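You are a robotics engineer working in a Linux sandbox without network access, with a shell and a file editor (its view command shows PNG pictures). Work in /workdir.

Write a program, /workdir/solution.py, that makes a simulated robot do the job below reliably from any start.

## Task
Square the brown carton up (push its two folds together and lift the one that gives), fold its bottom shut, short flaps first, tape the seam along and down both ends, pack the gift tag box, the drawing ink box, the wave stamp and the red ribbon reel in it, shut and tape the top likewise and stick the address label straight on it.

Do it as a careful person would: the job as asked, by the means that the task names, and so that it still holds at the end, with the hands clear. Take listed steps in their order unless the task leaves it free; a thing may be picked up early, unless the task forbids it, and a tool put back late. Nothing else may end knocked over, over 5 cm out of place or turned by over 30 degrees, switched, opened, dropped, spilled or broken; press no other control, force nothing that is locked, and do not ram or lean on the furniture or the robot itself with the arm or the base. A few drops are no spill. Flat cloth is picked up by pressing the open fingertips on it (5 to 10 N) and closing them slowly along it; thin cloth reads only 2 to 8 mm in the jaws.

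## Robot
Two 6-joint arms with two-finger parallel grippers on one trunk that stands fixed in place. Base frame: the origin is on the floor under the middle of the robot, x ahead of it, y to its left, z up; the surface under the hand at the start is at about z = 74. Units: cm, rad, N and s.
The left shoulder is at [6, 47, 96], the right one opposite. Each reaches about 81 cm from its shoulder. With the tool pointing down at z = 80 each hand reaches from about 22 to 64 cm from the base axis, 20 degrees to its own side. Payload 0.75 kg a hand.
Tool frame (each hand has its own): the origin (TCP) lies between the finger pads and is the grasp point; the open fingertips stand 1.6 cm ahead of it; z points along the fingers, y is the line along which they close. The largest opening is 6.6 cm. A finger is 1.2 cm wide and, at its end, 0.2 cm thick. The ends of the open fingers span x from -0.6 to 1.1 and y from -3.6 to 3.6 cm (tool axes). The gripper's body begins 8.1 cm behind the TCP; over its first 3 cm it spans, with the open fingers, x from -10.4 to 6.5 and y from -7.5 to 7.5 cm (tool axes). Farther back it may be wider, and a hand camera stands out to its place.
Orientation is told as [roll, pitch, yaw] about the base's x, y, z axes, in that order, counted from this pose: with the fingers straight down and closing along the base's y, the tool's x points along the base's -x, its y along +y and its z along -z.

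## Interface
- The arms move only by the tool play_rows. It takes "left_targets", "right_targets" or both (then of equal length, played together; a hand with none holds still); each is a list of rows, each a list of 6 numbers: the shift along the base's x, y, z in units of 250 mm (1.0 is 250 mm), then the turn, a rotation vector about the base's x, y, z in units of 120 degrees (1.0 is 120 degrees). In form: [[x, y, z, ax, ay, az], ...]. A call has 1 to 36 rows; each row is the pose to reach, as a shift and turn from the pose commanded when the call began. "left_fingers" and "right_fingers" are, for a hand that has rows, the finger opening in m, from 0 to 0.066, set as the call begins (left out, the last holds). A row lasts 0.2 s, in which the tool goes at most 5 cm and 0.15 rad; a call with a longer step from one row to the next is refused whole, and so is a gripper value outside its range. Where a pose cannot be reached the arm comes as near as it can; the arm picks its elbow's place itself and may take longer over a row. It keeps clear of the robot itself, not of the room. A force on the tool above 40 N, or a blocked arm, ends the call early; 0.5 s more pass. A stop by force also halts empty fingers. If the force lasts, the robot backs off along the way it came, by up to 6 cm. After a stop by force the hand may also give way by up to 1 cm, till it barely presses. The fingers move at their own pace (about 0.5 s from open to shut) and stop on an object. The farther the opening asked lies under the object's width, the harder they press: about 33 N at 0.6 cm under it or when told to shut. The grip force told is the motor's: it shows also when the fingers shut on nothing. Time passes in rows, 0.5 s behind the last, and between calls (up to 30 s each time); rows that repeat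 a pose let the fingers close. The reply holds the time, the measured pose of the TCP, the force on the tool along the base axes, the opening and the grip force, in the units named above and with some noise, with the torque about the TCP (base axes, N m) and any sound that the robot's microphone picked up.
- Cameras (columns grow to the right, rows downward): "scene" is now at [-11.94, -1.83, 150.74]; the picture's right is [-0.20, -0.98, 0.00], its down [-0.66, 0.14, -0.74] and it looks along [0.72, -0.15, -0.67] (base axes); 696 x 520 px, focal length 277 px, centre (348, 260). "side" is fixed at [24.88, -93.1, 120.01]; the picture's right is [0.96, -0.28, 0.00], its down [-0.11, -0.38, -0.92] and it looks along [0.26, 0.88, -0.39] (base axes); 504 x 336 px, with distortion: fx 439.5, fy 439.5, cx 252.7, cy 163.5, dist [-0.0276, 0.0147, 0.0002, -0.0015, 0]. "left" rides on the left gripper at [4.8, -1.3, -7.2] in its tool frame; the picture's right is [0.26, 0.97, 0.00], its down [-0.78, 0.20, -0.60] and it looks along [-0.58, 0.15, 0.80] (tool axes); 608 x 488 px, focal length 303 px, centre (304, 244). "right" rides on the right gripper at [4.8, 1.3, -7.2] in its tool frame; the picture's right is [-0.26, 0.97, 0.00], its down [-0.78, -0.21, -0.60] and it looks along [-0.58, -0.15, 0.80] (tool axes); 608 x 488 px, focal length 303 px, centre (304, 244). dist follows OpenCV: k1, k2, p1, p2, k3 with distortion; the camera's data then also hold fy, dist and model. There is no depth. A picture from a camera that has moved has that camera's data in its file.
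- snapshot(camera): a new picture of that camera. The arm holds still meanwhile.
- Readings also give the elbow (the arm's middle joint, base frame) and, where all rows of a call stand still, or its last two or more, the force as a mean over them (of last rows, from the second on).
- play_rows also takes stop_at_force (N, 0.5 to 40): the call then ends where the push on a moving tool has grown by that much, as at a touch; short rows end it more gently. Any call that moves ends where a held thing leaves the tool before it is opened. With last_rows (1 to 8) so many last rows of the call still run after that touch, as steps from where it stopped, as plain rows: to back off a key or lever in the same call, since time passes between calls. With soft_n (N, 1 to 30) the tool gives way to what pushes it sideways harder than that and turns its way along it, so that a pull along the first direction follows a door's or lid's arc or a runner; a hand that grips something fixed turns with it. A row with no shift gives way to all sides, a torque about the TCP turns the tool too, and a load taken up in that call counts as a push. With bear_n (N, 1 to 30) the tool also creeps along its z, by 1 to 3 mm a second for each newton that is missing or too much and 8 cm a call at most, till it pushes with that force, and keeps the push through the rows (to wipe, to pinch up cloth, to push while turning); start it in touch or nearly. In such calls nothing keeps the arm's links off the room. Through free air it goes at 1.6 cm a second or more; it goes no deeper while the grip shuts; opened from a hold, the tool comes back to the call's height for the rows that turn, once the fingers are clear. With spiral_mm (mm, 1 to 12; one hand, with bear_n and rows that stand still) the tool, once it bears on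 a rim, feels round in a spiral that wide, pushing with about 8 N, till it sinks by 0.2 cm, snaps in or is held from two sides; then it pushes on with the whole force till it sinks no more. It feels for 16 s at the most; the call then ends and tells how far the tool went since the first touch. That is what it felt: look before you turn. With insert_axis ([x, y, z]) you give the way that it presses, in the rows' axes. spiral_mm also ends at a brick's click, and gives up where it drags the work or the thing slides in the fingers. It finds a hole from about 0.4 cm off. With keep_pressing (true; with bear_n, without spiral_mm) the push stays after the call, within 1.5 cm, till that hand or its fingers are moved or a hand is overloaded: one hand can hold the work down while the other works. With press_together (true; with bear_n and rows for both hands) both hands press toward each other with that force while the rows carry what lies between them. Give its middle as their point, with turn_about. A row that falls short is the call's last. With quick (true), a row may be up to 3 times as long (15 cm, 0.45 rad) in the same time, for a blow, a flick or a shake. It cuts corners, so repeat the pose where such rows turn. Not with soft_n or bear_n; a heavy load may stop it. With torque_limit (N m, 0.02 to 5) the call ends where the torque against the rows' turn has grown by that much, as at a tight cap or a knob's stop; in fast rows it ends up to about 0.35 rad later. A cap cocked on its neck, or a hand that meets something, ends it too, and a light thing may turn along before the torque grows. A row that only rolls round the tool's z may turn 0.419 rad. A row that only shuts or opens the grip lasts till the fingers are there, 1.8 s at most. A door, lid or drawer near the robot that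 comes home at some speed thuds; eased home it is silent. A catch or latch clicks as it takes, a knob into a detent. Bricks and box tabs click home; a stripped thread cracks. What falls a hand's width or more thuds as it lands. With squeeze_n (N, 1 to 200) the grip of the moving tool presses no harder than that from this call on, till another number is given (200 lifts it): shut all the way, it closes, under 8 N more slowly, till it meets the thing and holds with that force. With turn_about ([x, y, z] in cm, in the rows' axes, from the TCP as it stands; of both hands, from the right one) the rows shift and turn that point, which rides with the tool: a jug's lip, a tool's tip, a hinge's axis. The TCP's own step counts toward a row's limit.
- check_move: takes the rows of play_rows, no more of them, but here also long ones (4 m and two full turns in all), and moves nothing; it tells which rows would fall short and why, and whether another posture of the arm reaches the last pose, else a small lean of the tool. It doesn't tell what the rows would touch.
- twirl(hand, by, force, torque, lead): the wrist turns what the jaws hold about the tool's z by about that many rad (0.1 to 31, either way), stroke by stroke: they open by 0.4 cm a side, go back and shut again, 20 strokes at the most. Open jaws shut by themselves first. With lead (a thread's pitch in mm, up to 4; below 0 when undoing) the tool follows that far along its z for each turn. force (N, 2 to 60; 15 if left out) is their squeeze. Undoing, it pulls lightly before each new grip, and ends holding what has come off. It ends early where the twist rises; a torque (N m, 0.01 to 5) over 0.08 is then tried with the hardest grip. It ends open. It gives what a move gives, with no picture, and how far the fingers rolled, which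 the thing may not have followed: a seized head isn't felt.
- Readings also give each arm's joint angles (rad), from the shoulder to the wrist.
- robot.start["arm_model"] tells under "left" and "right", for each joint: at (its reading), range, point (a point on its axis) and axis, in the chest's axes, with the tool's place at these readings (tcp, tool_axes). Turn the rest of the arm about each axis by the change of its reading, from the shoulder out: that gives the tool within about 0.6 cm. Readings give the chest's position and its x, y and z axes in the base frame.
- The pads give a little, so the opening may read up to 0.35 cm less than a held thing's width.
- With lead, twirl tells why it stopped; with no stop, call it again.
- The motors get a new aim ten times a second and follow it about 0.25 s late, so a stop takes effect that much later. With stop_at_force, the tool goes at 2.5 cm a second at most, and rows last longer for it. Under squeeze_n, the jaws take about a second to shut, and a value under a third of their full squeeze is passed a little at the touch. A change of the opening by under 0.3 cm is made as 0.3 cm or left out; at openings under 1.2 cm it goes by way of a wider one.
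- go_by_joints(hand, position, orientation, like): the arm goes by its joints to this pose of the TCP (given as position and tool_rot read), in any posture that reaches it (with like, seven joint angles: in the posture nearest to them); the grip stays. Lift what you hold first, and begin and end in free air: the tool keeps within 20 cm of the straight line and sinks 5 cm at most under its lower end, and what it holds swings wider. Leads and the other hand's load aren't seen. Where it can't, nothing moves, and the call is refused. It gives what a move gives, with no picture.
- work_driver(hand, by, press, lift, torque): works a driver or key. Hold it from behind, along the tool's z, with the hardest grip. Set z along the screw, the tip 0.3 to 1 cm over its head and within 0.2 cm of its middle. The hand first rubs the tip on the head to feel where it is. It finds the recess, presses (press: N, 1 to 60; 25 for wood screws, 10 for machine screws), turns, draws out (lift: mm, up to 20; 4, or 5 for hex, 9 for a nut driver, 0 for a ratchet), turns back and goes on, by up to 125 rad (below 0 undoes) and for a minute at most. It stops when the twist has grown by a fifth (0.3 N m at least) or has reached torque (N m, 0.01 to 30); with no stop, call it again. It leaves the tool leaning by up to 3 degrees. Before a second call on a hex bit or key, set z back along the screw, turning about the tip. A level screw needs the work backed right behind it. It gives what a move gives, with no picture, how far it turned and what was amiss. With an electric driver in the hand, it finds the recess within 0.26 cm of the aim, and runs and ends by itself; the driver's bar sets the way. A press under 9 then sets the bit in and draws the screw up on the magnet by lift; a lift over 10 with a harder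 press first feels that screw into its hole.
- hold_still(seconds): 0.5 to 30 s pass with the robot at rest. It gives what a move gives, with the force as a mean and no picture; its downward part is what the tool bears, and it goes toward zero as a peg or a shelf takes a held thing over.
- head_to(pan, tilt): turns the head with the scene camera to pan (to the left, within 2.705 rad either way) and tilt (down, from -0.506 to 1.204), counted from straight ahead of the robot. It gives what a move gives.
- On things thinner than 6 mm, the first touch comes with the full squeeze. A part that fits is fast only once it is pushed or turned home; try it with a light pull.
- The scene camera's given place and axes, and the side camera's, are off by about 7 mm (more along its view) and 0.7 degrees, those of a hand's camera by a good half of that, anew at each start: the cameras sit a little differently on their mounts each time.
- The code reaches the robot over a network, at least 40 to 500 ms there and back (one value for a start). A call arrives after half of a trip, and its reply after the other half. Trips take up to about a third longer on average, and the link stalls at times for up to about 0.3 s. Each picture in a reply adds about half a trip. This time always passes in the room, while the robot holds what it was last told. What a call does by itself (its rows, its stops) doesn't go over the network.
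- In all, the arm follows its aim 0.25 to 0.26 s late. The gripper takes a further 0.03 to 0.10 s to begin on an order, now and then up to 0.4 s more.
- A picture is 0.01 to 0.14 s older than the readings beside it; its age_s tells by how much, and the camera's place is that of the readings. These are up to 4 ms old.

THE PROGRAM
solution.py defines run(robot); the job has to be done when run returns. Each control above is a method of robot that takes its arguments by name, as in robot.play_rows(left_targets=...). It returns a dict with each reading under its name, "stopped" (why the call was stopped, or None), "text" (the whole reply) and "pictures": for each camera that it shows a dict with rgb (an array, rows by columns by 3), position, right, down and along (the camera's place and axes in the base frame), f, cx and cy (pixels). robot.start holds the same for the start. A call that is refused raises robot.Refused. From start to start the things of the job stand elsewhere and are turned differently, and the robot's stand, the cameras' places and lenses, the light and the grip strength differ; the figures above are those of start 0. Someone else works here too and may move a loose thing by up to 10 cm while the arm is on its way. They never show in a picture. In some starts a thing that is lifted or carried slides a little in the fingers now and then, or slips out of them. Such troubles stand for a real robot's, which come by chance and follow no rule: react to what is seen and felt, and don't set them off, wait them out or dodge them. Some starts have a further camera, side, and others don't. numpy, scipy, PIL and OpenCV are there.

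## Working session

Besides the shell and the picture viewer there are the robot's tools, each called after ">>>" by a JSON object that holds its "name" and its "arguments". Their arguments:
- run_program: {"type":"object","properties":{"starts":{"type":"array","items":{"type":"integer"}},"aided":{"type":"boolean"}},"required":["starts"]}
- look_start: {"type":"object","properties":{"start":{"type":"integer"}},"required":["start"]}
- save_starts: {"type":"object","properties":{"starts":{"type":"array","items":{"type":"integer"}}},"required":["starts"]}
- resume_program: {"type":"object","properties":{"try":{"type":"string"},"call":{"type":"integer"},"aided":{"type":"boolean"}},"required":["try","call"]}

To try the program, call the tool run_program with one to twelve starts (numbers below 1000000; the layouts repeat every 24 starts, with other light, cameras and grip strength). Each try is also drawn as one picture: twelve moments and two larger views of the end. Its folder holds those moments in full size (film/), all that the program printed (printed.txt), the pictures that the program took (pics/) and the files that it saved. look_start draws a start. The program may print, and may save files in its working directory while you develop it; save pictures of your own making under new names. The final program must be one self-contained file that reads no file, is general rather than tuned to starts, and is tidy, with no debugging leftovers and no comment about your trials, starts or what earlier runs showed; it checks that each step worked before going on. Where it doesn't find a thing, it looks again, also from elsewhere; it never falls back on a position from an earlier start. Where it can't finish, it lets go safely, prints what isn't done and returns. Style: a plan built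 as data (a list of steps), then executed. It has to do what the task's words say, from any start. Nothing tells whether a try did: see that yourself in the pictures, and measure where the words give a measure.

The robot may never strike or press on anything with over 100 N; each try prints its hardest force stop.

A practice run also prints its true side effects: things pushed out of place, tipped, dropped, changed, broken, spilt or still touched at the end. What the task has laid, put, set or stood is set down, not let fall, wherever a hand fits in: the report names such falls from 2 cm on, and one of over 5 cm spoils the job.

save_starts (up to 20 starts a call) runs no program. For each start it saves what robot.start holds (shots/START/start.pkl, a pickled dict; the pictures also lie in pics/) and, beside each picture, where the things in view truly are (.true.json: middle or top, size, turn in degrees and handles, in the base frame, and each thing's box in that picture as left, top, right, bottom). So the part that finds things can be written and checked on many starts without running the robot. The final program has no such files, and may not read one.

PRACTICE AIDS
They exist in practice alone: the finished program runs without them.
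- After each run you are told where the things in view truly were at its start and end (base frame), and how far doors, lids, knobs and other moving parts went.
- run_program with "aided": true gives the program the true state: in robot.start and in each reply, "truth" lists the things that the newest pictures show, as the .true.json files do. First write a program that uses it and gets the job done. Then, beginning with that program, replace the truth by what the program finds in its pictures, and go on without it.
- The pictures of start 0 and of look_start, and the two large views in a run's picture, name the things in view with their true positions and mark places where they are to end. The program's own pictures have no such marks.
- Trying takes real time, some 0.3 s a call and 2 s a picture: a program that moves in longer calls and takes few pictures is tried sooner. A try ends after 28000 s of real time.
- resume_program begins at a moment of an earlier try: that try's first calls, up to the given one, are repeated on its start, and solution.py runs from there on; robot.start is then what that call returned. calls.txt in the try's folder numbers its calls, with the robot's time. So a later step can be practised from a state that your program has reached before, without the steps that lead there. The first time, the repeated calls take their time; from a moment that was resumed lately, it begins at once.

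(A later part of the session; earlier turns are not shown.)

```bash
cd /workdir; cat src/e_job.py src/f_handling.py
```

```text
# ---------------------------------------------------------------- looking

HEAD = dict(pan=-0.3, tilt=0.9)
PARK = {'left': (vec(31, 27, 103), aim(-30, 15)), 'right': (vec(34, -52, 103), aim(0, 15))}
LOW_FLOOR = 83.0
SIGHTING_SPOT = vec(43, -15, 85)


class Job(Motion):
    """The robot with all that it has found out so far."""

    def __init__(self, robot):
        super().__init__(robot)
        self.table_colours = {}
        self.mounts = dict.fromkeys(HANDS, NONE)
        self.scene_turn, self.scene_shift = np.eye(3), NONE
        self.edge = None
        self.places = {}
        self.label = self.gun = self.gun_home = self.gun_hold = self.tube = self.box = None
        self.held = dict.fromkeys(HANDS)
        self.floor = LOW_FLOOR
        self.scene_eye = None

    def look(self, camera='scene'):
        reply = self.robot.snapshot(camera=camera)
        picture = Picture(reply['pictures'][camera], self.table_colours.get(camera))
        self.table_colours[camera] = picture.table
        if camera == 'scene':
            picture.axes, picture.eye = self.scene_turn @ picture.axes, picture.eye + self.scene_shift
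            self.scene_eye = picture.eye
        else:
            arm = self.arms[camera]
            picture.eye = picture.eye + arm.offset - arm.pose[1] @ self.mounts[camera]
            finger = np.vstack([cuboid((-0.7, 1.2), (-0.4, 0.6), (2.0,)), cuboid((-2.5, 2.6), (-1.2, 4.5), (-5,))]) + vec(0, arm.width / 2, 0)
            picture.hidden_only_by([arm.pose[0] + (finger * (1, side, 1)) @ arm.pose[1].T for side in (1, -1)])
        return picture

    def park(self, *hands):
        hands = [hand for hand in hands or HANDS if gap(self.arms[hand].goal, PARK[hand])[0] > 1.5]
        if hands:
            self.travel({hand: PARK[hand] for hand in hands}, self.floor)

    def fingers_in(self, picture, hand, reach=0.0, rise=0.0):
        """How far from their readings a picture shows the fingers; None if it does not show them well."""
        arm = self.arms[hand]
        shape, guess = finger_shape(arm.pose[1], arm.width), np.insert(arm.pose[0], 2, 0)
        if reach:
            fit = locate(picture, shape, guess, reach, [0], (1, 1, 0, 0))
        else:
            fit = refine(picture, shape, guess, (0.4, 0.4, 0, rise), slack=0.7)
        return (fit.values - guess)[[0, 1, 3]] if fit.edges > 0.55 and fit.fill > 0.6 else None

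    def align(self, *hands):
        """Bring hands to where they are meant to be by where the scene camera sees their fingers."""
        self.settle(*hands)
        picture, goals = self.look(), {}
        for hand in hands:
            offset = self.fingers_in(picture, hand, reach=3)
            log('align', hand, offset)
            if offset is not None and norm(offset) < 3.5:
                goals[hand] = self.arms[hand].goal
                self.arms[hand].seen_off_here(offset)
        if goals:
            self.move(goals, speed=5)
            self.settle(*goals)


def sight_cameras(job):
    """Match all cameras to the fingers that they see."""
    job.robot.head_to(**HEAD)
    for arm in job.arms.values():
        job.by_joints(arm, shifted(arm.pose, UP), arm.joints)
    for rise in (0, 7, 12):
        job.travel({'left': tip_at(SIGHTING_SPOT + vec(0, 9, rise), aim(-75, 50)), 'right': tip_at(SIGHTING_SPOT + vec(0, -9, rise), aim(75, 50))},
                   LOW_FLOOR, dict.fromkeys(HANDS, WIDEST))
        job.stay(HANDS, 2)
        picture = job.look()
        offsets = [job.fingers_in(picture, hand, reach=5) for hand in HANDS]
        if all(offset is not None for offset in offsets) and norm(offsets[0] - offsets[1]) < 2:
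            break
    else:
        raise Trouble('the scene camera does not show the fingers')
    common, ray = np.mean(offsets, 0), (job.left.pose[0] + job.right.pose[0]) / 2 - picture.eye
    job.scene_turn = exp_rot(np.cross(unit(ray + common), unit(ray))) @ job.scene_turn
    for hand, offset in zip(HANDS, offsets):
        job.arms[hand].seen_off(offset - common)
    job.park()
    for hand in HANDS:
        offset = job.fingers_in(job.look(hand), hand, rise=0.4)
        if offset is not None:
            job.mounts[hand] = job.mounts[hand] + offset @ job.arms[hand].pose[1]
    log('offsets', *offsets, 'mounts', *job.mounts.values())


def front_edge(picture):
    """The x at which the table top begins."""
    xs, ys = np.meshgrid(np.arange(20, 46, 0.25), np.arange(-60, 15, 1.0), indexing='ij')
    top = sample(picture.paint('table'), picture.project(np.dstack([xs, ys, np.full_like(xs, TABLE)]))) > 0.5
    begins = np.array([top[i:i + 8].all(0) & ~top[i - 1] for i in range(4, len(top) - 8)])
    votes = np.convolve(begins.sum(1), np.ones(5), 'same')
    if votes.max() < 8:
        raise Trouble("the table's edge is not to be seen")
    return float(xs[4 + votes.argmax(), 0])


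def find_goods(picture, goods, guess, reach):
    fit = locate(picture, goods_shape(goods), guess, reach, range(0, goods.period, 15), (2, 2, 15 * (goods is not REEL), 0))
    if picture.eye[2] < 115:
        fit = refine(picture, goods_shape(goods), fit.values, (1, 1, 8 * (goods is not REEL), 0.4), slack=0.7)
    return fit.values if fit.good else None


def find_gun(picture, guess, reach):
    fit = locate(picture, gun_shape, np.append(guess, GUN_MIDDLE), reach, range(-45, 46, 5), (2, 2, 6, 0))
    if picture.eye[2] < 115:
        fit = refine(picture, gun_shape, fit.values, (1, 1, 4, 0.5), slack=0.8)
    return fit.values[:3] if fit.good else None


def find_label(picture, guess, reach):
    fit = locate(picture, label_shape, guess, reach, range(-45, 46, 5), (2, 2, 8, 0), on_dark=True)
    return fit.values if fit.good and fit.edges > 0.7 else None


def find_flat_carton(picture):
    fit = locate(picture, tube_shape, vec(48, -14, 0, 2, TABLE), 18, range(-50, 51, 5), (2, 2, 6, 0, 0))
    return fit.values if fit.good else None


def gauge_distance(job):
    """Correct how far off the scene camera is by how large the flat carton looks."""
    picture = job.look()
    flat = find_flat_carton(picture)
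    if flat is not None:
        fit = refine(picture, tube_shape, flat, (2, 2, 5, 0, 3))
        ray = picture.eye - SIGHTING_SPOT
        job.scene_shift = job.scene_shift + ray / ray[2] * np.clip(TABLE - fit.values[4], -3, 3) * fit.good
        log('distance', job.scene_shift, fit.edges)


def views(job):
    """Pictures of the table from one place after the other."""
    job.park()
    yield job.look()
    for hand, x, y in (('left', 42, 10), ('right', 44, -50), ('right', 52, -20), ('left', 50, 20), ('right', 42, -78)):
        heading = heading_of(vec(x, y, 0) - job.arms[hand].shoulder)
        job.travel({hand: (vec(x, y, 102), aim(heading, 10))}, job.floor, {hand: WIDEST})
        yield job.look(hand)
        yield job.look()
        job.park()


def survey(job):
    gauge_distance(job)
    for picture in views(job):
        job.edge = job.edge or front_edge(picture)
        if job.tube is None:
            job.tube = find_flat_carton(picture)
        if job.gun is None:
            job.gun = find_gun(picture, vec(44, -52, 5), 16)
        if job.label is None:
            job.label = find_label(picture, vec(61, 9, 0, LABEL_HEIGHT), 12)
        for goods in GOODS:
            if job.places.get(goods) is None:
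                job.places[goods] = find_goods(picture, goods, vec(48, 0, 0, TABLE), 28)
        if all(found is not None for found in (job.tube, job.gun, job.label, *job.places.values())):
            return
    raise Trouble('not all things are to be seen')


# ---------------------------------------------------------------- taking and setting down

GUN_GRIP = (vec(4.5, 0, -0.5), aim(0, 42, 180))
GUN_HULL = np.vstack([cuboid((-6.5, 24.7), (-4.4, 1), (-2.9, 2.9)), drum(12.6, 2.5, 5.3, (-2.9, 2.9), 8)])
GUN_WEIGHT = 4.4


def hand_points(width):
    fingers = [(x, side * y, TIP - d) for d in np.arange(0, 8.2, 1.35) for side in (1, -1)
               for x in (-0.35 - 0.15 * d, 0.85 + 0.25 * d) for y in (width / 2, width / 2 + 0.2 + 0.4 * d)]
    return np.vstack([fingers, cuboid((-2.2, 2.2), np.linspace(-8, 8, 7), (-7,)), cuboid((4, 6.5), (-3, 0, 3), (-7, -9))])


def obstacles(job, but=None):
    """Upright blocks around what stands on the table: (x, y, yaw), half length, half width, top."""
    blocks = [(place[:3], *(vec(*goods.size[:2]) / 2 * (0.9 if goods is REEL else 1)), place[3] + goods.size[2])
              for goods, place in job.places.items() if goods is not but and place is not None]
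    blocks.append((job.label[:3] + level(job.label[2]) * 2.2, 7.5, 6.2, LABEL_HEIGHT + 0.5))
    if job.gun is not None:
        blocks.append((job.gun + level(job.gun[2]) * 9 + level(job.gun[2] + 90) * 1.7, 15.7, 6.2, TABLE + 5.8))
    if job.tube is not None:
        blocks.append((job.tube[:3] + level(job.tube[2] - 90) * 7, 12.3, 17.2, TABLE + 1))
    return blocks


def clearance(points, blocks):
    least = 9.0
    for (x, y, yaw), half_length, half_width, top in blocks:
        local = (points - vec(x, y, top)) @ yawed(yaw)
        beyond = np.column_stack([abs(local[:, :2]) - (half_length, half_width), local[:, 2]])
        least = min(least, (np.linalg.norm(beyond.clip(0), axis=1) + beyond.max(1).clip(None, 0)).min())
    return least


def grasp_pose(goods, place, heading, tilt, beyond=0.0):
    """beyond: how far beyond the thing's middle the fingertips take it."""
    ahead = beyond + goods.depth / 2 * math.tan(math.radians(tilt))
    return tip_at(at_height(place, place[3] + goods.size[2] - goods.depth) + level(heading) * ahead, aim(heading, tilt))


def opening_for(goods):
    return min(WIDEST, goods.size[1] + 1.9)


def merit(job, hand, goods, place, heading, tilt):
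    """How well a hand can come down around a thing; below 0 if it cannot."""
    pose = grasp_pose(goods, place, heading, tilt)
    room, joints = job.arms[hand].posture_for([shifted(pose, UP * 7), pose])
    if room < 0.04:
        return -9.0
    clear = clearance(pose[0] + hand_points(opening_for(goods)) @ pose[1].T, obstacles(job, goods))
    return min(clear - 0.2, 1.0) + min(room, 0.3) * (clear > 0.2) * (joints[4] > 0) - abs(tilt - 20) * 0.004


def best_grasp(job, hand, goods, place, tilts=(20, 8, 30, 42)):
    """(merit, heading, tilt) of the best way to take a thing."""
    outward = heading_of(place[:3] - job.arms[hand].shoulder)
    headings = [wrap(place[2] + turn) for turn in range(0, 360, goods.period) if abs(wrap(place[2] + turn - outward)) < 125]
    return max((merit(job, hand, goods, place, heading, tilt) - abs(wrap(heading - outward)) * 0.001, heading, tilt)
               for heading in headings for tilt in tilts)


def search_goods(job, goods):
    """Look for a thing that is not where it was."""
    job.places[goods] = None
    for picture in views(job):
        for y in (0, -40, -80):
            job.places[goods] = find_goods(picture, goods, vec(48, y, 0, TABLE), 24)
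            if job.places[goods] is not None:
                return
    raise Trouble(f'the {goods.name} is not to be seen')


def close_in(job, hand, goods, heading, tilt, beyond):
    """Bring the open fingers around a thing by the hand's camera; returns the heading, or None if the thing is elsewhere."""
    planned = job.places[goods]
    for reach in (13, 3):
        place = find_goods(job.look(hand), goods, job.places[goods], reach)
        if place is None: log('lost', goods.name, reach)
        if place is None and reach > 3:
            search_goods(job, goods)
            return None
        if place is None:
            break
        job.places[goods] = np.append(place[:3], TABLE)
        turn = 0 if goods is REEL else wrap(place[2] - heading, goods.period)
        log(goods.name, hand, round(heading), tilt, 'moved', place[:2] - planned[:2], round(turn), 'z', place[3] - 74)
        if norm(place[:2] - planned[:2]) > 4 or abs(turn) > 20:
            return None
        heading, place[3] = heading + turn, TABLE + np.clip(place[3] - TABLE, -0.4, 0.6)
        pose = grasp_pose(goods, place, heading, tilt, beyond)
        job.move({hand: shifted(pose, UP * (goods.depth + 1.3))}, speed=8)
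        job.settle(hand, within=0.15)
    return heading if job.descend(hand, pose) else None


def pick(job, hand, goods, tilts=(20, 8, 30, 42), beyond=0.0):
    """Take a thing from the table; False if this hand cannot get at it."""
    arm = job.arms[hand]
    if job.places[goods] is None:
        search_goods(job, goods)
    for _ in range(5):
        worth, heading, tilt = best_grasp(job, hand, goods, job.places[goods], tilts)
        if worth < -1:
            return False
        pose = grasp_pose(goods, job.places[goods], heading, tilt, beyond)
        job.travel({hand: [shifted(pose, UP * 9 - level(heading) * (6 - tilt / 10)), pose]}, job.floor, {hand: opening_for(goods)})
        heading = close_in(job, hand, goods, heading, tilt, beyond)
        if heading is None:
            continue
        job.grip(hand, 0, 6, squeeze_n=16)
        log('   width', arm.width)
        if abs(arm.width - goods.size[1] + 0.15) > 0.5:
            raise Trouble(f'the {goods.name} is not rightly in the fingers ({arm.width} cm)')
        corners = goods_shape(goods)(vec(*job.places[goods][:2], heading, TABLE))[0][1]
        arm.load = (corners - arm.pose[0]) @ arm.pose[1]
        job.held[hand], job.places[goods] = (goods, tilt, beyond), None
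        job.shift(hand, UP * 2.5, speed=6)
        return True
    raise Trouble(f'the {goods.name} does not stay where it is seen')


def check_hold(job, hand):
    if job.arms[hand].width < job.held[hand][0].size[1] - 1:
        raise Slipped(f'the {job.held[hand][0].name} has slipped')


def put(job, hand, place):
    """Set what a hand holds down on the table."""
    goods, tilt, beyond = job.held[hand]
    pose = grasp_pose(goods, place, place[2], tilt, beyond)
    job.travel({hand: [shifted(pose, UP * 2), pose]}, job.floor - 2)
    check_hold(job, hand)
    job.settle(hand, within=0.4)
    job.move({hand: shifted(pose, -UP * 0.15)}, speed=4, hold=1)
    job.arms[hand].load, job.held[hand], job.places[goods] = None, None, place
    job.grip(hand, opening_for(goods), 3)
    job.shift(hand, UP * (goods.depth + 2), speed=8)


def room_for(job, goods, place):
    body = placed(cuboid(*(np.linspace(-size / 2, size / 2, 4) for size in goods.size[:2]), (-2,)), place, TABLE)
    return min(clearance(body, obstacles(job, goods)), body[:, 0].min() - job.edge)


def slide(job, ways, force):
    """Press with shut fingertips at the first pose of each way and drag what is under them along it."""
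    job.travel({hand: [shifted(way[0], UP * 2)] + way for hand, way in ways.items()}, job.floor, dict.fromkeys(ways, 0))
    job.press({hand: way[0] for hand, way in ways.items()}, force)
    job.move({hand: way[1:] for hand, way in ways.items()}, speed=6, hold=2)
    job.move({hand: shifted(way[-1], UP * 2.5) for hand, way in ways.items()}, speed=8, push=dict.fromkeys(ways, NONE))


def rake(job, goods):
    """Slide a thing that no hand can take to where one can."""
    place, options = job.places[goods], []
    top = at_height(place, place[3] + goods.size[2] + 0.5)
    for by in (level(heading) * distance for distance in (6, 10, 15) for heading in range(90, 271, 30)):
        target = place + np.append(by, 0)
        on_table = target[1] <= max(place[1], job.label[1] + 2)
        if not on_table or room_for(job, goods, target) < 0.5 or room_for(job, goods, (place + target) / 2) < -0.5:
            continue
        worth = max(best_grasp(job, hand, goods, target)[0] for hand in HANDS)
        for hand, tilt, turn in itertools.product(HANDS, (28, 38, 48), (0, -25, 25)):
            axes = aim(heading_of(top - job.arms[hand].shoulder) + turn, tilt)
            way = [tip_at(top + by * share, axes) for share in (0, 0.5, 1)]
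            clear = min(clearance(tcp + hand_points(0) @ axes.T, obstacles(job, goods)) for tcp, _ in way)
            if clear > 0.3 and job.arms[hand].posture_for([shifted(way[0], UP * 6)] + way)[0] > 0.04:
                options.append((worth + min(clear, 1.5) * 0.3 - norm(by) * 0.01 - tilt * 0.003, hand, way, target))
    if not options:
        raise Trouble(f'no hand can get at the {goods.name}')
    _, hand, way, target = max(options, key=lambda option: option[0])
    log('rake', goods.name, hand, place, target)
    job.park(OTHER[hand])
    slide(job, {hand: way}, 6)
    job.places[goods] = target


def free_place(job, hand, spots):
    """Of these spots, the first one with room for what a hand holds and where the right hand can take it again."""
    goods, tilt, _ = job.held[hand]
    options = []
    for rank, (x, y) in enumerate(spots):
        outward = heading_of(vec(x, y, 0) - job.arms[hand].shoulder)
        for turn in (0, -35, 35):
            place = vec(x, y, outward + turn, TABLE)
            worth = min(room_for(job, goods, place) - 0.5, merit(job, hand, goods, place, place[2], tilt))
            if worth > 0 and hand == 'left':
                worth = min(worth, best_grasp(job, 'right', goods, place, (20, 30))[0])
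            if worth > 0.9:
                return place
            options.append((worth, -rank, turn, place))
    worth, _, _, place = max(options, key=lambda option: option[:3])
    if worth < -0.5:
        raise Trouble(f'there is no room for the {goods.name}')
    return place


def is_aside(job, goods):
    return job.places[goods] is not None and job.places[goods][1] < -66


def shelf_spots(job):
    return [(job.edge + x, y) for x, y in ((7, -90), (19, -89), (7, -78), (19, -77), (8, -100), (28, -78))]


def move_aside(job, hands):
    """Carry the goods out of the carton's way to the right; what only the left hand reaches it brings to the middle."""
    for _ in range(16):
        for goods in GOODS:
            if job.places[goods] is None:
                search_goods(job, goods)
        waiting = [goods for goods in GOODS if not is_aside(job, goods)]
        if not waiting:
            return
        options = [(best_grasp(job, hand, goods, job.places[goods])[0], hand, goods) for hand in hands for goods in waiting]
        worth, hand, goods = max(options, key=lambda o: o[0] + 2 * (o[1] == 'right' and o[0] > 0.3))
        if worth < 0.3:
            if 'left' not in hands:
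                return
            rake(job, goods)
            continue
        job.park(OTHER[hand])
        if pick(job, hand, goods):
            middle = [(job.edge + x, y) for y in (1, 4, -2) for x in (8, 12, 5, 16, 20)]
            put(job, hand, free_place(job, hand, middle if hand == 'left' else shelf_spots(job)))
    raise Trouble('the goods are still in the way')


def gun_grip(place):
    return at_height(place, GUN_MIDDLE) + yawed(place[2]) @ GUN_GRIP[0], yawed(place[2]) @ GUN_GRIP[1]


def take_gun(job):
    arm = job.right
    for _ in range(4):
        planned = job.gun
        pose = gun_grip(planned)
        job.travel({'right': [shifted(pose, UP * 8), pose]}, job.floor, {'right': 5.5})
        job.gun = find_gun(job.look('right'), planned, 12)
        t = SPY.fresh.get('blue tape gun')
        log('gun', planned, job.gun, t and (t['handles'], t['yaw']))
        if job.gun is None:
            job.gun = next((found for picture in views(job) if (found := find_gun(picture, planned, 16)) is not None), planned)
        elif norm(job.gun[:2] - planned[:2]) < 3.5:
            break
    else:
        raise Trouble('the tape gun is not to be found')
    pose = gun_grip(job.gun)
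    job.move({'right': shifted(pose, UP * 3.5)}, speed=10)
    job.settle('right')
    job.move({'right': pose}, speed=6, hold=1)
    job.grip('right', 0, 5, squeeze_n=200)
    if not 1.6 < arm.width < 3.0:
        raise Trouble(f'the tape gun is not rightly in the fingers ({arm.width} cm)')
    if job.gun_home is None:
        job.gun_home = job.gun
    arm.load, job.gun, job.gun_hold = (GUN_HULL - GUN_GRIP[0]) @ GUN_GRIP[1], None, (vec(4.7, 0, 0), aim(0, 46, 180))
    job.shift('right', UP * 4, speed=6, push={'right': UP * GUN_WEIGHT})


def lay_gun(job, place):
    pose = gun_grip(place)
    job.travel({'right': [shifted(pose, UP * 5), pose]}, job.floor - 2, push={'right': UP * GUN_WEIGHT})
    job.move({'right': shifted(pose, UP * 0.6)}, speed=4, push={'right': NONE}, hold=1)
    job.right.load, job.gun = None, place
    job.grip('right', 5.5)
    job.shift('right', UP * 6 - level(place[2]) * 2, speed=8)


def park_gun(job):
    if job.right.load is None:
        take_gun(job)
    lay_gun(job, vec(job.edge + 12, -63, 0))


def return_gun(job):
    if job.right.load is None:
        take_gun(job)
    lay_gun(job, job.gun_home)
```

```bash
cd /workdir; cat src/g_carton.py
```

```text
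# ---------------------------------------------------------------- squaring the carton

FLAT_HEADING = 18.0
ASTRIDE = 3.0


def on_flat(tube, along, across, z=TABLE + 1.6):
    return placed(vec(along, across, 0), tube, z)


def lay_out_carton(job):
    """Slide the flat carton to where both hands reach its folds, pressing on it with the fingertips."""
    wanted = vec(max(42.5, job.edge + 8.5), -16.5, FLAT_HEADING)
    for _ in range(7):
        job.park()
        tube = find_flat_carton(job.look())
        if tube is None:
            raise Trouble('the flat carton is not to be seen')
        job.tube = tube
        distance, turn = norm(tube[:2] - wanted[:2]), wanted[2] - tube[2]
        log('flat', tube); tc()
        if distance < 1.8 and abs(turn) < 6:
            return
        stages = [tube[:3] + (wanted - tube[:3]) * share for share in np.linspace(0, 1, 5)]
        spots = {'left': (-3, 6, -62, 42), 'right': (-3, -16, 45, 25)}
        ways = {hand: [tip_at(on_flat(stage, along, across), aim(heading, tilt)) for stage in stages]
                for hand, (along, across, heading, tilt) in spots.items()}
        if job.left.posture_for(ways['left'])[0] < 0.05 or distance > 5:
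            ways = {'right': [tip_at(on_flat(vec(*stage[:2], tube[2]), 0, -7), aim(45, 25)) for stage in stages]}
        slide(job, ways, 7)
    raise Trouble('the flat carton does not slide into place')


def touch_table(job, poses):
    """Stand each hand on the table at its pose, and correct its height by that."""
    for hand, height in job.feel(poses).items():
        ray = job.arms[hand].pose[0] - job.scene_eye
        job.arms[hand].seen_off(ray / ray[2] * (-height - 0.1))
    job.move(poses, speed=3, push=dict.fromkeys(poses, -UP * 2))


def fold_point(tube, angle):
    """The outside of the upper right fold when the side walls stand at this angle."""
    across = -LENGTH / 2 - WIDTH * cosd(angle) - np.interp(angle, (0, 90, 150), (0.3, 0.2, 0))
    return on_flat(tube, 0, across, TABLE + BOARD + WIDTH * sind(angle) + np.interp(angle, (2, 40, 90), (-0.1, 0.2, 0.35)))


def right_hand_at(tube, point, tilt, width):
    """The right hand leaning to the left, with its front fingertip at a point and the other one behind and below it."""
    front = level(tube[2] + 90) * cosd(tilt) + UP * sind(tilt)
    return tip_at(point - front * (width / 2 + 0.1), aim(tube[2] + 90, tilt, -90))


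def astride(tube, angle, back=0.0, above=0.0):
    """The right hand with one fingertip on the top wall and the other finger against the fold."""
    tilt = np.interp(angle, (90, 150), (42, 22))
    overlap = ASTRIDE * (cosd(tilt) + sind(tilt) / math.tan(math.radians(max(angle, 90 - tilt))))
    point = at_height(fold_point(tube, angle), TABLE + 2 * BOARD + WIDTH * sind(angle) + above)
    return right_hand_at(tube, point + level(tube[2] + 90) * (overlap - back), tilt, ASTRIDE)


def left_stop(tube, tilt, back=0.0):
    """The left fingertips on the table at the lower left fold."""
    return tip_at(on_flat(tube, 0, LENGTH / 2 + 0.4 + back, TABLE + 0.1), aim(FLAT_HEADING - 100, tilt, -90))


def find_tube(job):
    job.park()
    picture = job.look()
    fits = [locate(picture, tube_shape, vec(*job.tube[:3], angle, TABLE), 11, range(-24, 25, 8), (2, 2, 5, 12, 0)) for angle in (2, 25, 55, 85)]
    fit = max(fits, key=lambda fit: fit.edges * fit.fill)
    log('tube', fit.values, fit.edges, fit.fill, fit.shown); tc()
    if not fit.good:
        raise Trouble('the carton is not to be seen')
    job.tube = fit.values
    job.floor = max(LOW_FLOOR, TABLE + WIDTH * sind(min(job.tube[3], 90)) + 4)
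    return job.tube[3]


def lift_fold(job):
    """Push the two folds of the flat carton together and lift the right one, till it stays somewhat open."""
    tube = job.tube
    leftward, stop = level(tube[2] + 90), left_stop(tube, 31)
    first = right_hand_at(tube, fold_point(tube, 2), 32, 1.3)
    first = shifted(first, UP * (TABLE + TIP * cosd(32) + 0.85 * sind(32) - first[0][2]))
    outside = {'left': left_stop(tube, 31, 1.7), 'right': shifted(first, -leftward * 1.7)}
    job.travel({'left': [shifted(outside['left'], UP * 2), stop, left_stop(tube, 43)],
                'right': [shifted(outside['right'], UP * 2)] + [astride(tube, angle) for angle in (10, 60, 110, 150)]},
               LOW_FLOOR, {'left': 0, 'right': 1.3})
    job.align(*HANDS)
    touch_table(job, outside)
    job.move({'left': stop, 'right': first}, speed=2, hold=1, push={'left': -leftward * 3 - UP * 2, 'right': leftward * 3 - UP})
    job.stay(HANDS, 6, push={'left': -leftward * 17 - UP * 2, 'right': leftward * 17})
    job.floor = TABLE + WIDTH + 4
    for angle, force, speed in ((7, 17, 2), (14, 13, 2.5), (25, 11, 3), (40, 9, 4), (55, 7, 4), (68, 6, 4), (45, 2, 6)):
        push = unit(stop[0] - fold_point(tube, angle)) * force
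        job.move({'left': stop, 'right': right_hand_at(tube, fold_point(tube, angle), 32, 1.3)}, speed=speed, hold=1,
                 push={'left': -at_height(push, 0) - UP * 2, 'right': push})
    job.move({'right': right_hand_at(tube, fold_point(tube, 20) - leftward * 2, 32, 1.3)}, speed=6, push={'right': NONE})
    job.move({'right': astride(tube, 20, 6.5, 5)}, fingers={'right': ASTRIDE})
    fit = refine(job.look(), tube_shape, vec(*tube[:3], 20, TABLE), (0.7, 0.7, 3, 12, 0), slack=2.5)
    log('lifted', fit.values, fit.edges); tc()
    if not fit.good or fit.values[3] < 10:
        raise Trouble('the fold has not lifted')
    job.tube = fit.values


def push_open(job):
    """With the left hand as a stop and the right one astride the fold, push the side walls upright."""
    tube = job.tube
    leftward, stop, first = level(tube[2] + 90), left_stop(tube, 43), max(tube[3] - 5, 12)
    if job.left.goal[0][2] > TABLE + 4:
        job.travel({'left': [shifted(left_stop(tube, 43, 1.7), UP * 2), stop],
                    'right': [astride(tube, first, 2, 4)] + [astride(tube, angle) for angle in (first, 60, 110, 150)]},
                   job.floor, {'left': 0, 'right': ASTRIDE})
        touch_table(job, {'left': left_stop(tube, 43, 1.7)})
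    job.move({'left': stop, 'right': astride(tube, first, 2, 4)}, speed=6, push={'left': -UP * 2})
    job.move({'right': astride(tube, first, 2)}, speed=5)
    job.floor = TABLE + WIDTH + 4
    for angle in np.linspace(first, 86, math.ceil((86 - first) / 15) + 1):
        force = np.interp(angle, (20, 60), (7, 4))
        job.move({'left': stop, 'right': astride(tube, angle)}, speed=4,
                 push={'left': -leftward * force - UP * 2, 'right': leftward * force - UP * np.interp(angle, (30, 86), (1, 8))})
        arms(f'{angle:.0f}')
    tc(snap=True)
    job.right.trim = job.right.trim + UP * np.clip(job.right.pose[0][2] - job.right.goal[0][2], -0.6, 0.6)
    job.stay(HANDS, 2, push={'left': NONE, 'right': leftward * 3 - UP * 10})
    job.move({'left': [shifted(stop, leftward + UP * 0.7), shifted(stop, leftward * 14 + UP * 12)]}, speed=12)
    arms('left off'); tc(snap=True)


def bend(job, angle, farthest):
    """With the right hand on its top, bend the carton past square and let it spring back."""
    tube = job.tube
    for stage in np.linspace(angle, farthest, 6)[1:]:
        push = level(tube[2] + 90) * np.interp(stage, (80, 90, 115), (0, 2.5, 0)) - UP * np.interp(abs(stage - 90), (10, 45), (9, 2))
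        job.move({'right': astride(tube, stage)}, speed=5, push={'right': push})
    job.stay(['right'], 4)
    arms('over', ['right']); tc(snap=True)
    job.move({'right': [astride(tube, farthest + (85 - farthest) * share, 1.5 * share, 3 * share) for share in np.linspace(0.2, 1, 5)]},
             speed=7, push={'right': NONE})


def square_carton(job):
    spring = 52.0
    angle = find_tube(job)
    for _ in range(7):
        if 87.5 < angle < 95:
            return
        if angle < 10:
            lift_fold(job)
        farthest = 91 + spring if angle < 91 else 91 - spring
        if angle < 70:
            push_open(job)
        else:
            way = [astride(job.tube, angle, 0.8, above) for above in (3, 0)] + [astride(job.tube, farthest)]
            job.travel({'right': way}, job.floor, {'right': ASTRIDE})
            job.settle('right')
            job.press({'right': way[1]}, 9)
        bend(job, max(angle, 86), farthest)
        angle = find_tube(job)
        if 70 < angle and farthest > 91:
            spring = min(72, spring + (91 - angle) / 0.8)
    raise Trouble('the carton does not stay square')


# ---------------------------------------------------------------- turning the carton

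ON_FLAPS, ON_BOTTOM, HALF_HEIGHT = TABLE + 12.1, TABLE + 5.25, 5.25


@dataclass
class Box:
    """The standing carton; folds as in box_shape."""
    middle: np.ndarray
    heading: float
    skew: float = 0.0
    folds: np.ndarray = field(default_factory=lambda: np.zeros(4))

    @property
    def along(self):
        return level(self.heading)

    @property
    def across(self):
        return level(self.heading + 90)

    @property
    def top(self):
        return self.middle + UP * HALF_HEIGHT


def find_box(job, park=HANDS):
    box = job.box
    if park:
        job.park(*park)
    guess = vec(*box.middle[:2], box.heading, box.skew, *box.folds)
    fit = locate(job.look(), box_shape(box.middle[2]), guess, 12, range(-30, 31, 6), (2, 2, 6, 2, 6, 6, 6, 6))
    log('box', fit.values, fit.edges, fit.fill, fit.shown); tc()
    if not fit.good:
        raise Trouble('the carton is not to be seen')
    job.box = Box(at_height(fit.values, box.middle[2]), fit.values[2], fit.values[3], fit.values[4:])
    job.floor = box.middle[2] + LONG_HINGE + FLAP * max(map(cosd, job.box.folds)) + 2.5
    return job.box


def work_spot(job, y):
    return vec(np.clip(job.edge + 9.5, 43.5, 44.5), y, 0)


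def stand_up(job):
    """Take the carton by its end walls and turn it a quarter, so that its bottom flaps point up."""
    tube = job.tube
    heading = tube[2] + 90
    leftward = level(heading)
    middle = on_flat(tube, 0, -WIDTH / 2 * cosd(tube[3]), TABLE + BOARD + WIDTH / 2)

    def hands(at, turn, clear=0.0):
        touch = at + about(leftward, turn) @ UP * 1.8
        return {'right': tip_at(touch - leftward * (10.6 + clear), aim(heading, 90, 90 + turn)),
                'left': tip_at(touch + leftward * (10.6 + clear), aim(heading + 180, 78))}

    high, end = at_height(middle, ON_FLAPS + 4.4), at_height(work_spot(job, -13), ON_FLAPS - 0.2)
    carry = [hands(high, turn) for turn in range(0, 91, 15)] + [hands(end + UP * 2.7, 90)]
    job.travel(each_hand([hands(middle + UP * 4, 0, 5), hands(middle, 0)] + carry), job.floor, {'left': 0, 'right': WIDEST})
    job.move(hands(middle, 0, 3), speed=8)
    job.align(*HANDS)
    job.move(hands(middle, 0, 0.3), speed=4)
    job.move(hands(middle, 0), hold=4, push={'right': leftward * 4.5, 'left': -leftward * 4.5})
    arms('squeezed'); tc(snap=True)
    job.move(each_hand(carry), speed=7)
    job.move(hands(end, 90), speed=4, hold=1)
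    job.move(hands(end, 90, 1), hold=2, push=dict.fromkeys(HANDS, NONE))
    job.move(hands(end, 90, 5), speed=7)
    job.box, job.tube, job.floor = Box(at_height(end, ON_FLAPS), heading - 180), None, ON_FLAPS + 15
    find_box(job)


def each_hand(pairs):
    return {hand: [pair[hand] for pair in pairs] for hand in pairs[0]}


def swing(job, spot, heading, flap):
    """Pinch a standing flap and slide the carton to a spot and a heading."""
    box = job.box
    outward = (box.across, -box.across, box.along, -box.along)[flap]
    hinge = outward * (WIDTH / 2 + BOARD / 2 if flap < 2 else LENGTH / 2 + BOARD / 2) + UP * (LONG_HINGE if flap < 2 else SHORT_HINGE)
    fold = box.folds[flap]
    rise = UP * cosd(fold) - outward * sind(fold)
    shift, turn = at_height(spot - box.middle, 0), heading - box.heading
    ways = [[(box.middle + shift * share + yawed(turn * share) @ (hinge + rise * (FLAP - 1.5)),
              yawed(turn * share) @ aim(heading_of(outward), fold, roll)) for share in np.linspace(0, 1, 7)] for roll in (90, -90)]
    way = max(ways, key=lambda way: job.right.posture_for(way)[0])
    job.travel({'right': [shifted(way[0], rise * 4.5)] + way}, job.floor, {'right': 4.5})
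    job.align('right')
    job.move({'right': way[0]}, speed=8)
    job.grip('right', 0, 4, squeeze_n=200)
    log('pinch', job.right.width)
    if not 0.05 < job.right.width < 0.8:
        raise Trouble('the flap is not in the fingers')
    job.move({'right': way[1:]}, speed=8, spin=0.5, hold=1)
    job.settle('right', within=0.5)
    job.grip('right', 3, 2)
    job.shift('right', yawed(turn) @ rise * 5)
    job.box = Box(box.middle + shift, heading, box.skew, box.folds)


def bring_box(job, y, heading, flap):
    for _ in range(4):
        box = find_box(job)
        if norm((box.middle - work_spot(job, y))[:2]) < 1.8 and abs(box.heading - heading) < 5:
            return
        swing(job, work_spot(job, y), heading, flap)
    raise Trouble('the carton does not come into place')


# ---------------------------------------------------------------- folding

def fold_pair(job, leftward, half, hinge, first, force, left_turn):
    """Fold two opposite flaps in at once, so that the carton stays where it is."""
    inward = {'right': leftward, 'left': -leftward}
    axes = {'right': aim(heading_of(leftward), 52), 'left': aim(heading_of(-leftward) + left_turn, 52)}

    def hands(angle, clear=0.4):
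        return {hand: tip_at(job.box.middle + UP * (hinge + 5.3 * cosd(angle) + clear * sind(angle))
                             + inward[hand] * (5.3 * sind(angle) - clear * cosd(angle) - half), axes[hand]) for hand in HANDS}

    job.travel(each_hand([hands(first, 3), hands(45), hands(92)]), job.floor, {'right': WIDEST, 'left': 0 if left_turn else WIDEST})
    job.align(*HANDS)
    job.move(hands(first), speed=6)
    for angle in [*np.arange(75, first, -15)[::-1], 92]:
        job.move(hands(angle), speed=4, hold=1, push={hand: (inward[hand] * cosd(angle) - UP * sind(angle)) * force for hand in HANDS})
        for _ in range(3 * (angle < 90)):
            if max((arm.goal[0] - arm.pose[0]) @ inward[hand] for hand, arm in job.arms.items()) < 0.5:
                break
            for arm in job.arms.values():
                arm.trim = arm.trim + 0.9 * np.clip(arm.goal[0] - arm.pose[0], -1.5, 1.5)
            job.stay(HANDS, 2)
        for arm in job.arms.values():
            arm.trim = arm.trim * np.interp(angle, (30, 45, 60, 75), (1, 0.75, 0.5, 0))
    job.stay(HANDS, 12)
    arms('folded'); tc(snap=True)
    job.move(each_hand([hands(70, 1.5), hands(45, 2)]), speed=8, push=dict.fromkeys(HANDS, NONE))


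def crease(job, end):
    """Straddle an end wall and pinch its half-folded flap far down, so that it springs back to level."""
    box = job.box
    inward = -box.along * end
    hinge = box.middle - inward * (LENGTH + BOARD) / 2 + UP * SHORT_HINGE + box.across * 1.2

    def pose(width, height):
        return tip_at(hinge + inward * (width / 2 - 0.2 - max(0, width - 4.5)) + UP * height, aim(box.heading + 90, 8))

    job.travel({'right': [pose(5.5, 5), pose(5.5, -3.5)]}, job.floor, {'right': 5.5})
    job.align('right')
    job.move({'right': pose(5.5, -3.5)}, speed=6)
    for width, rows in ((3.8, 2), (2.3, 10), (5.5, 1)):
        job.move({'right': pose(width, -3.5)}, fingers={'right': width}, hold=rows, squeeze_n=14)
        if width < 3: arms('crease', ['right']); tc(snap=True)
    job.move({'right': pose(5.5, 5)}, speed=10)


def fold_short_flaps(job):
    box = job.box
    if box.heading > 0:
        box.heading, box.folds = box.heading - 180, box.folds[[1, 0, 3, 2]]
    fold_pair(job, -box.along, (LENGTH + BOARD) / 2, SHORT_HINGE, min(0, *box.folds[2:]), 2, 0)
    box.folds[2:] = 52
    find_box(job)
    for end in (1, -1):
        crease(job, end)
    job.box.folds[2:] = 90
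    find_box(job)


def fold_long_flaps(job):
    box = job.box
    fold_pair(job, box.across, (WIDTH + BOARD) / 2, LONG_HINGE, min(0, *box.folds[:2]), 5, 25)
    box.folds[:2] = 50
    find_box(job)
```

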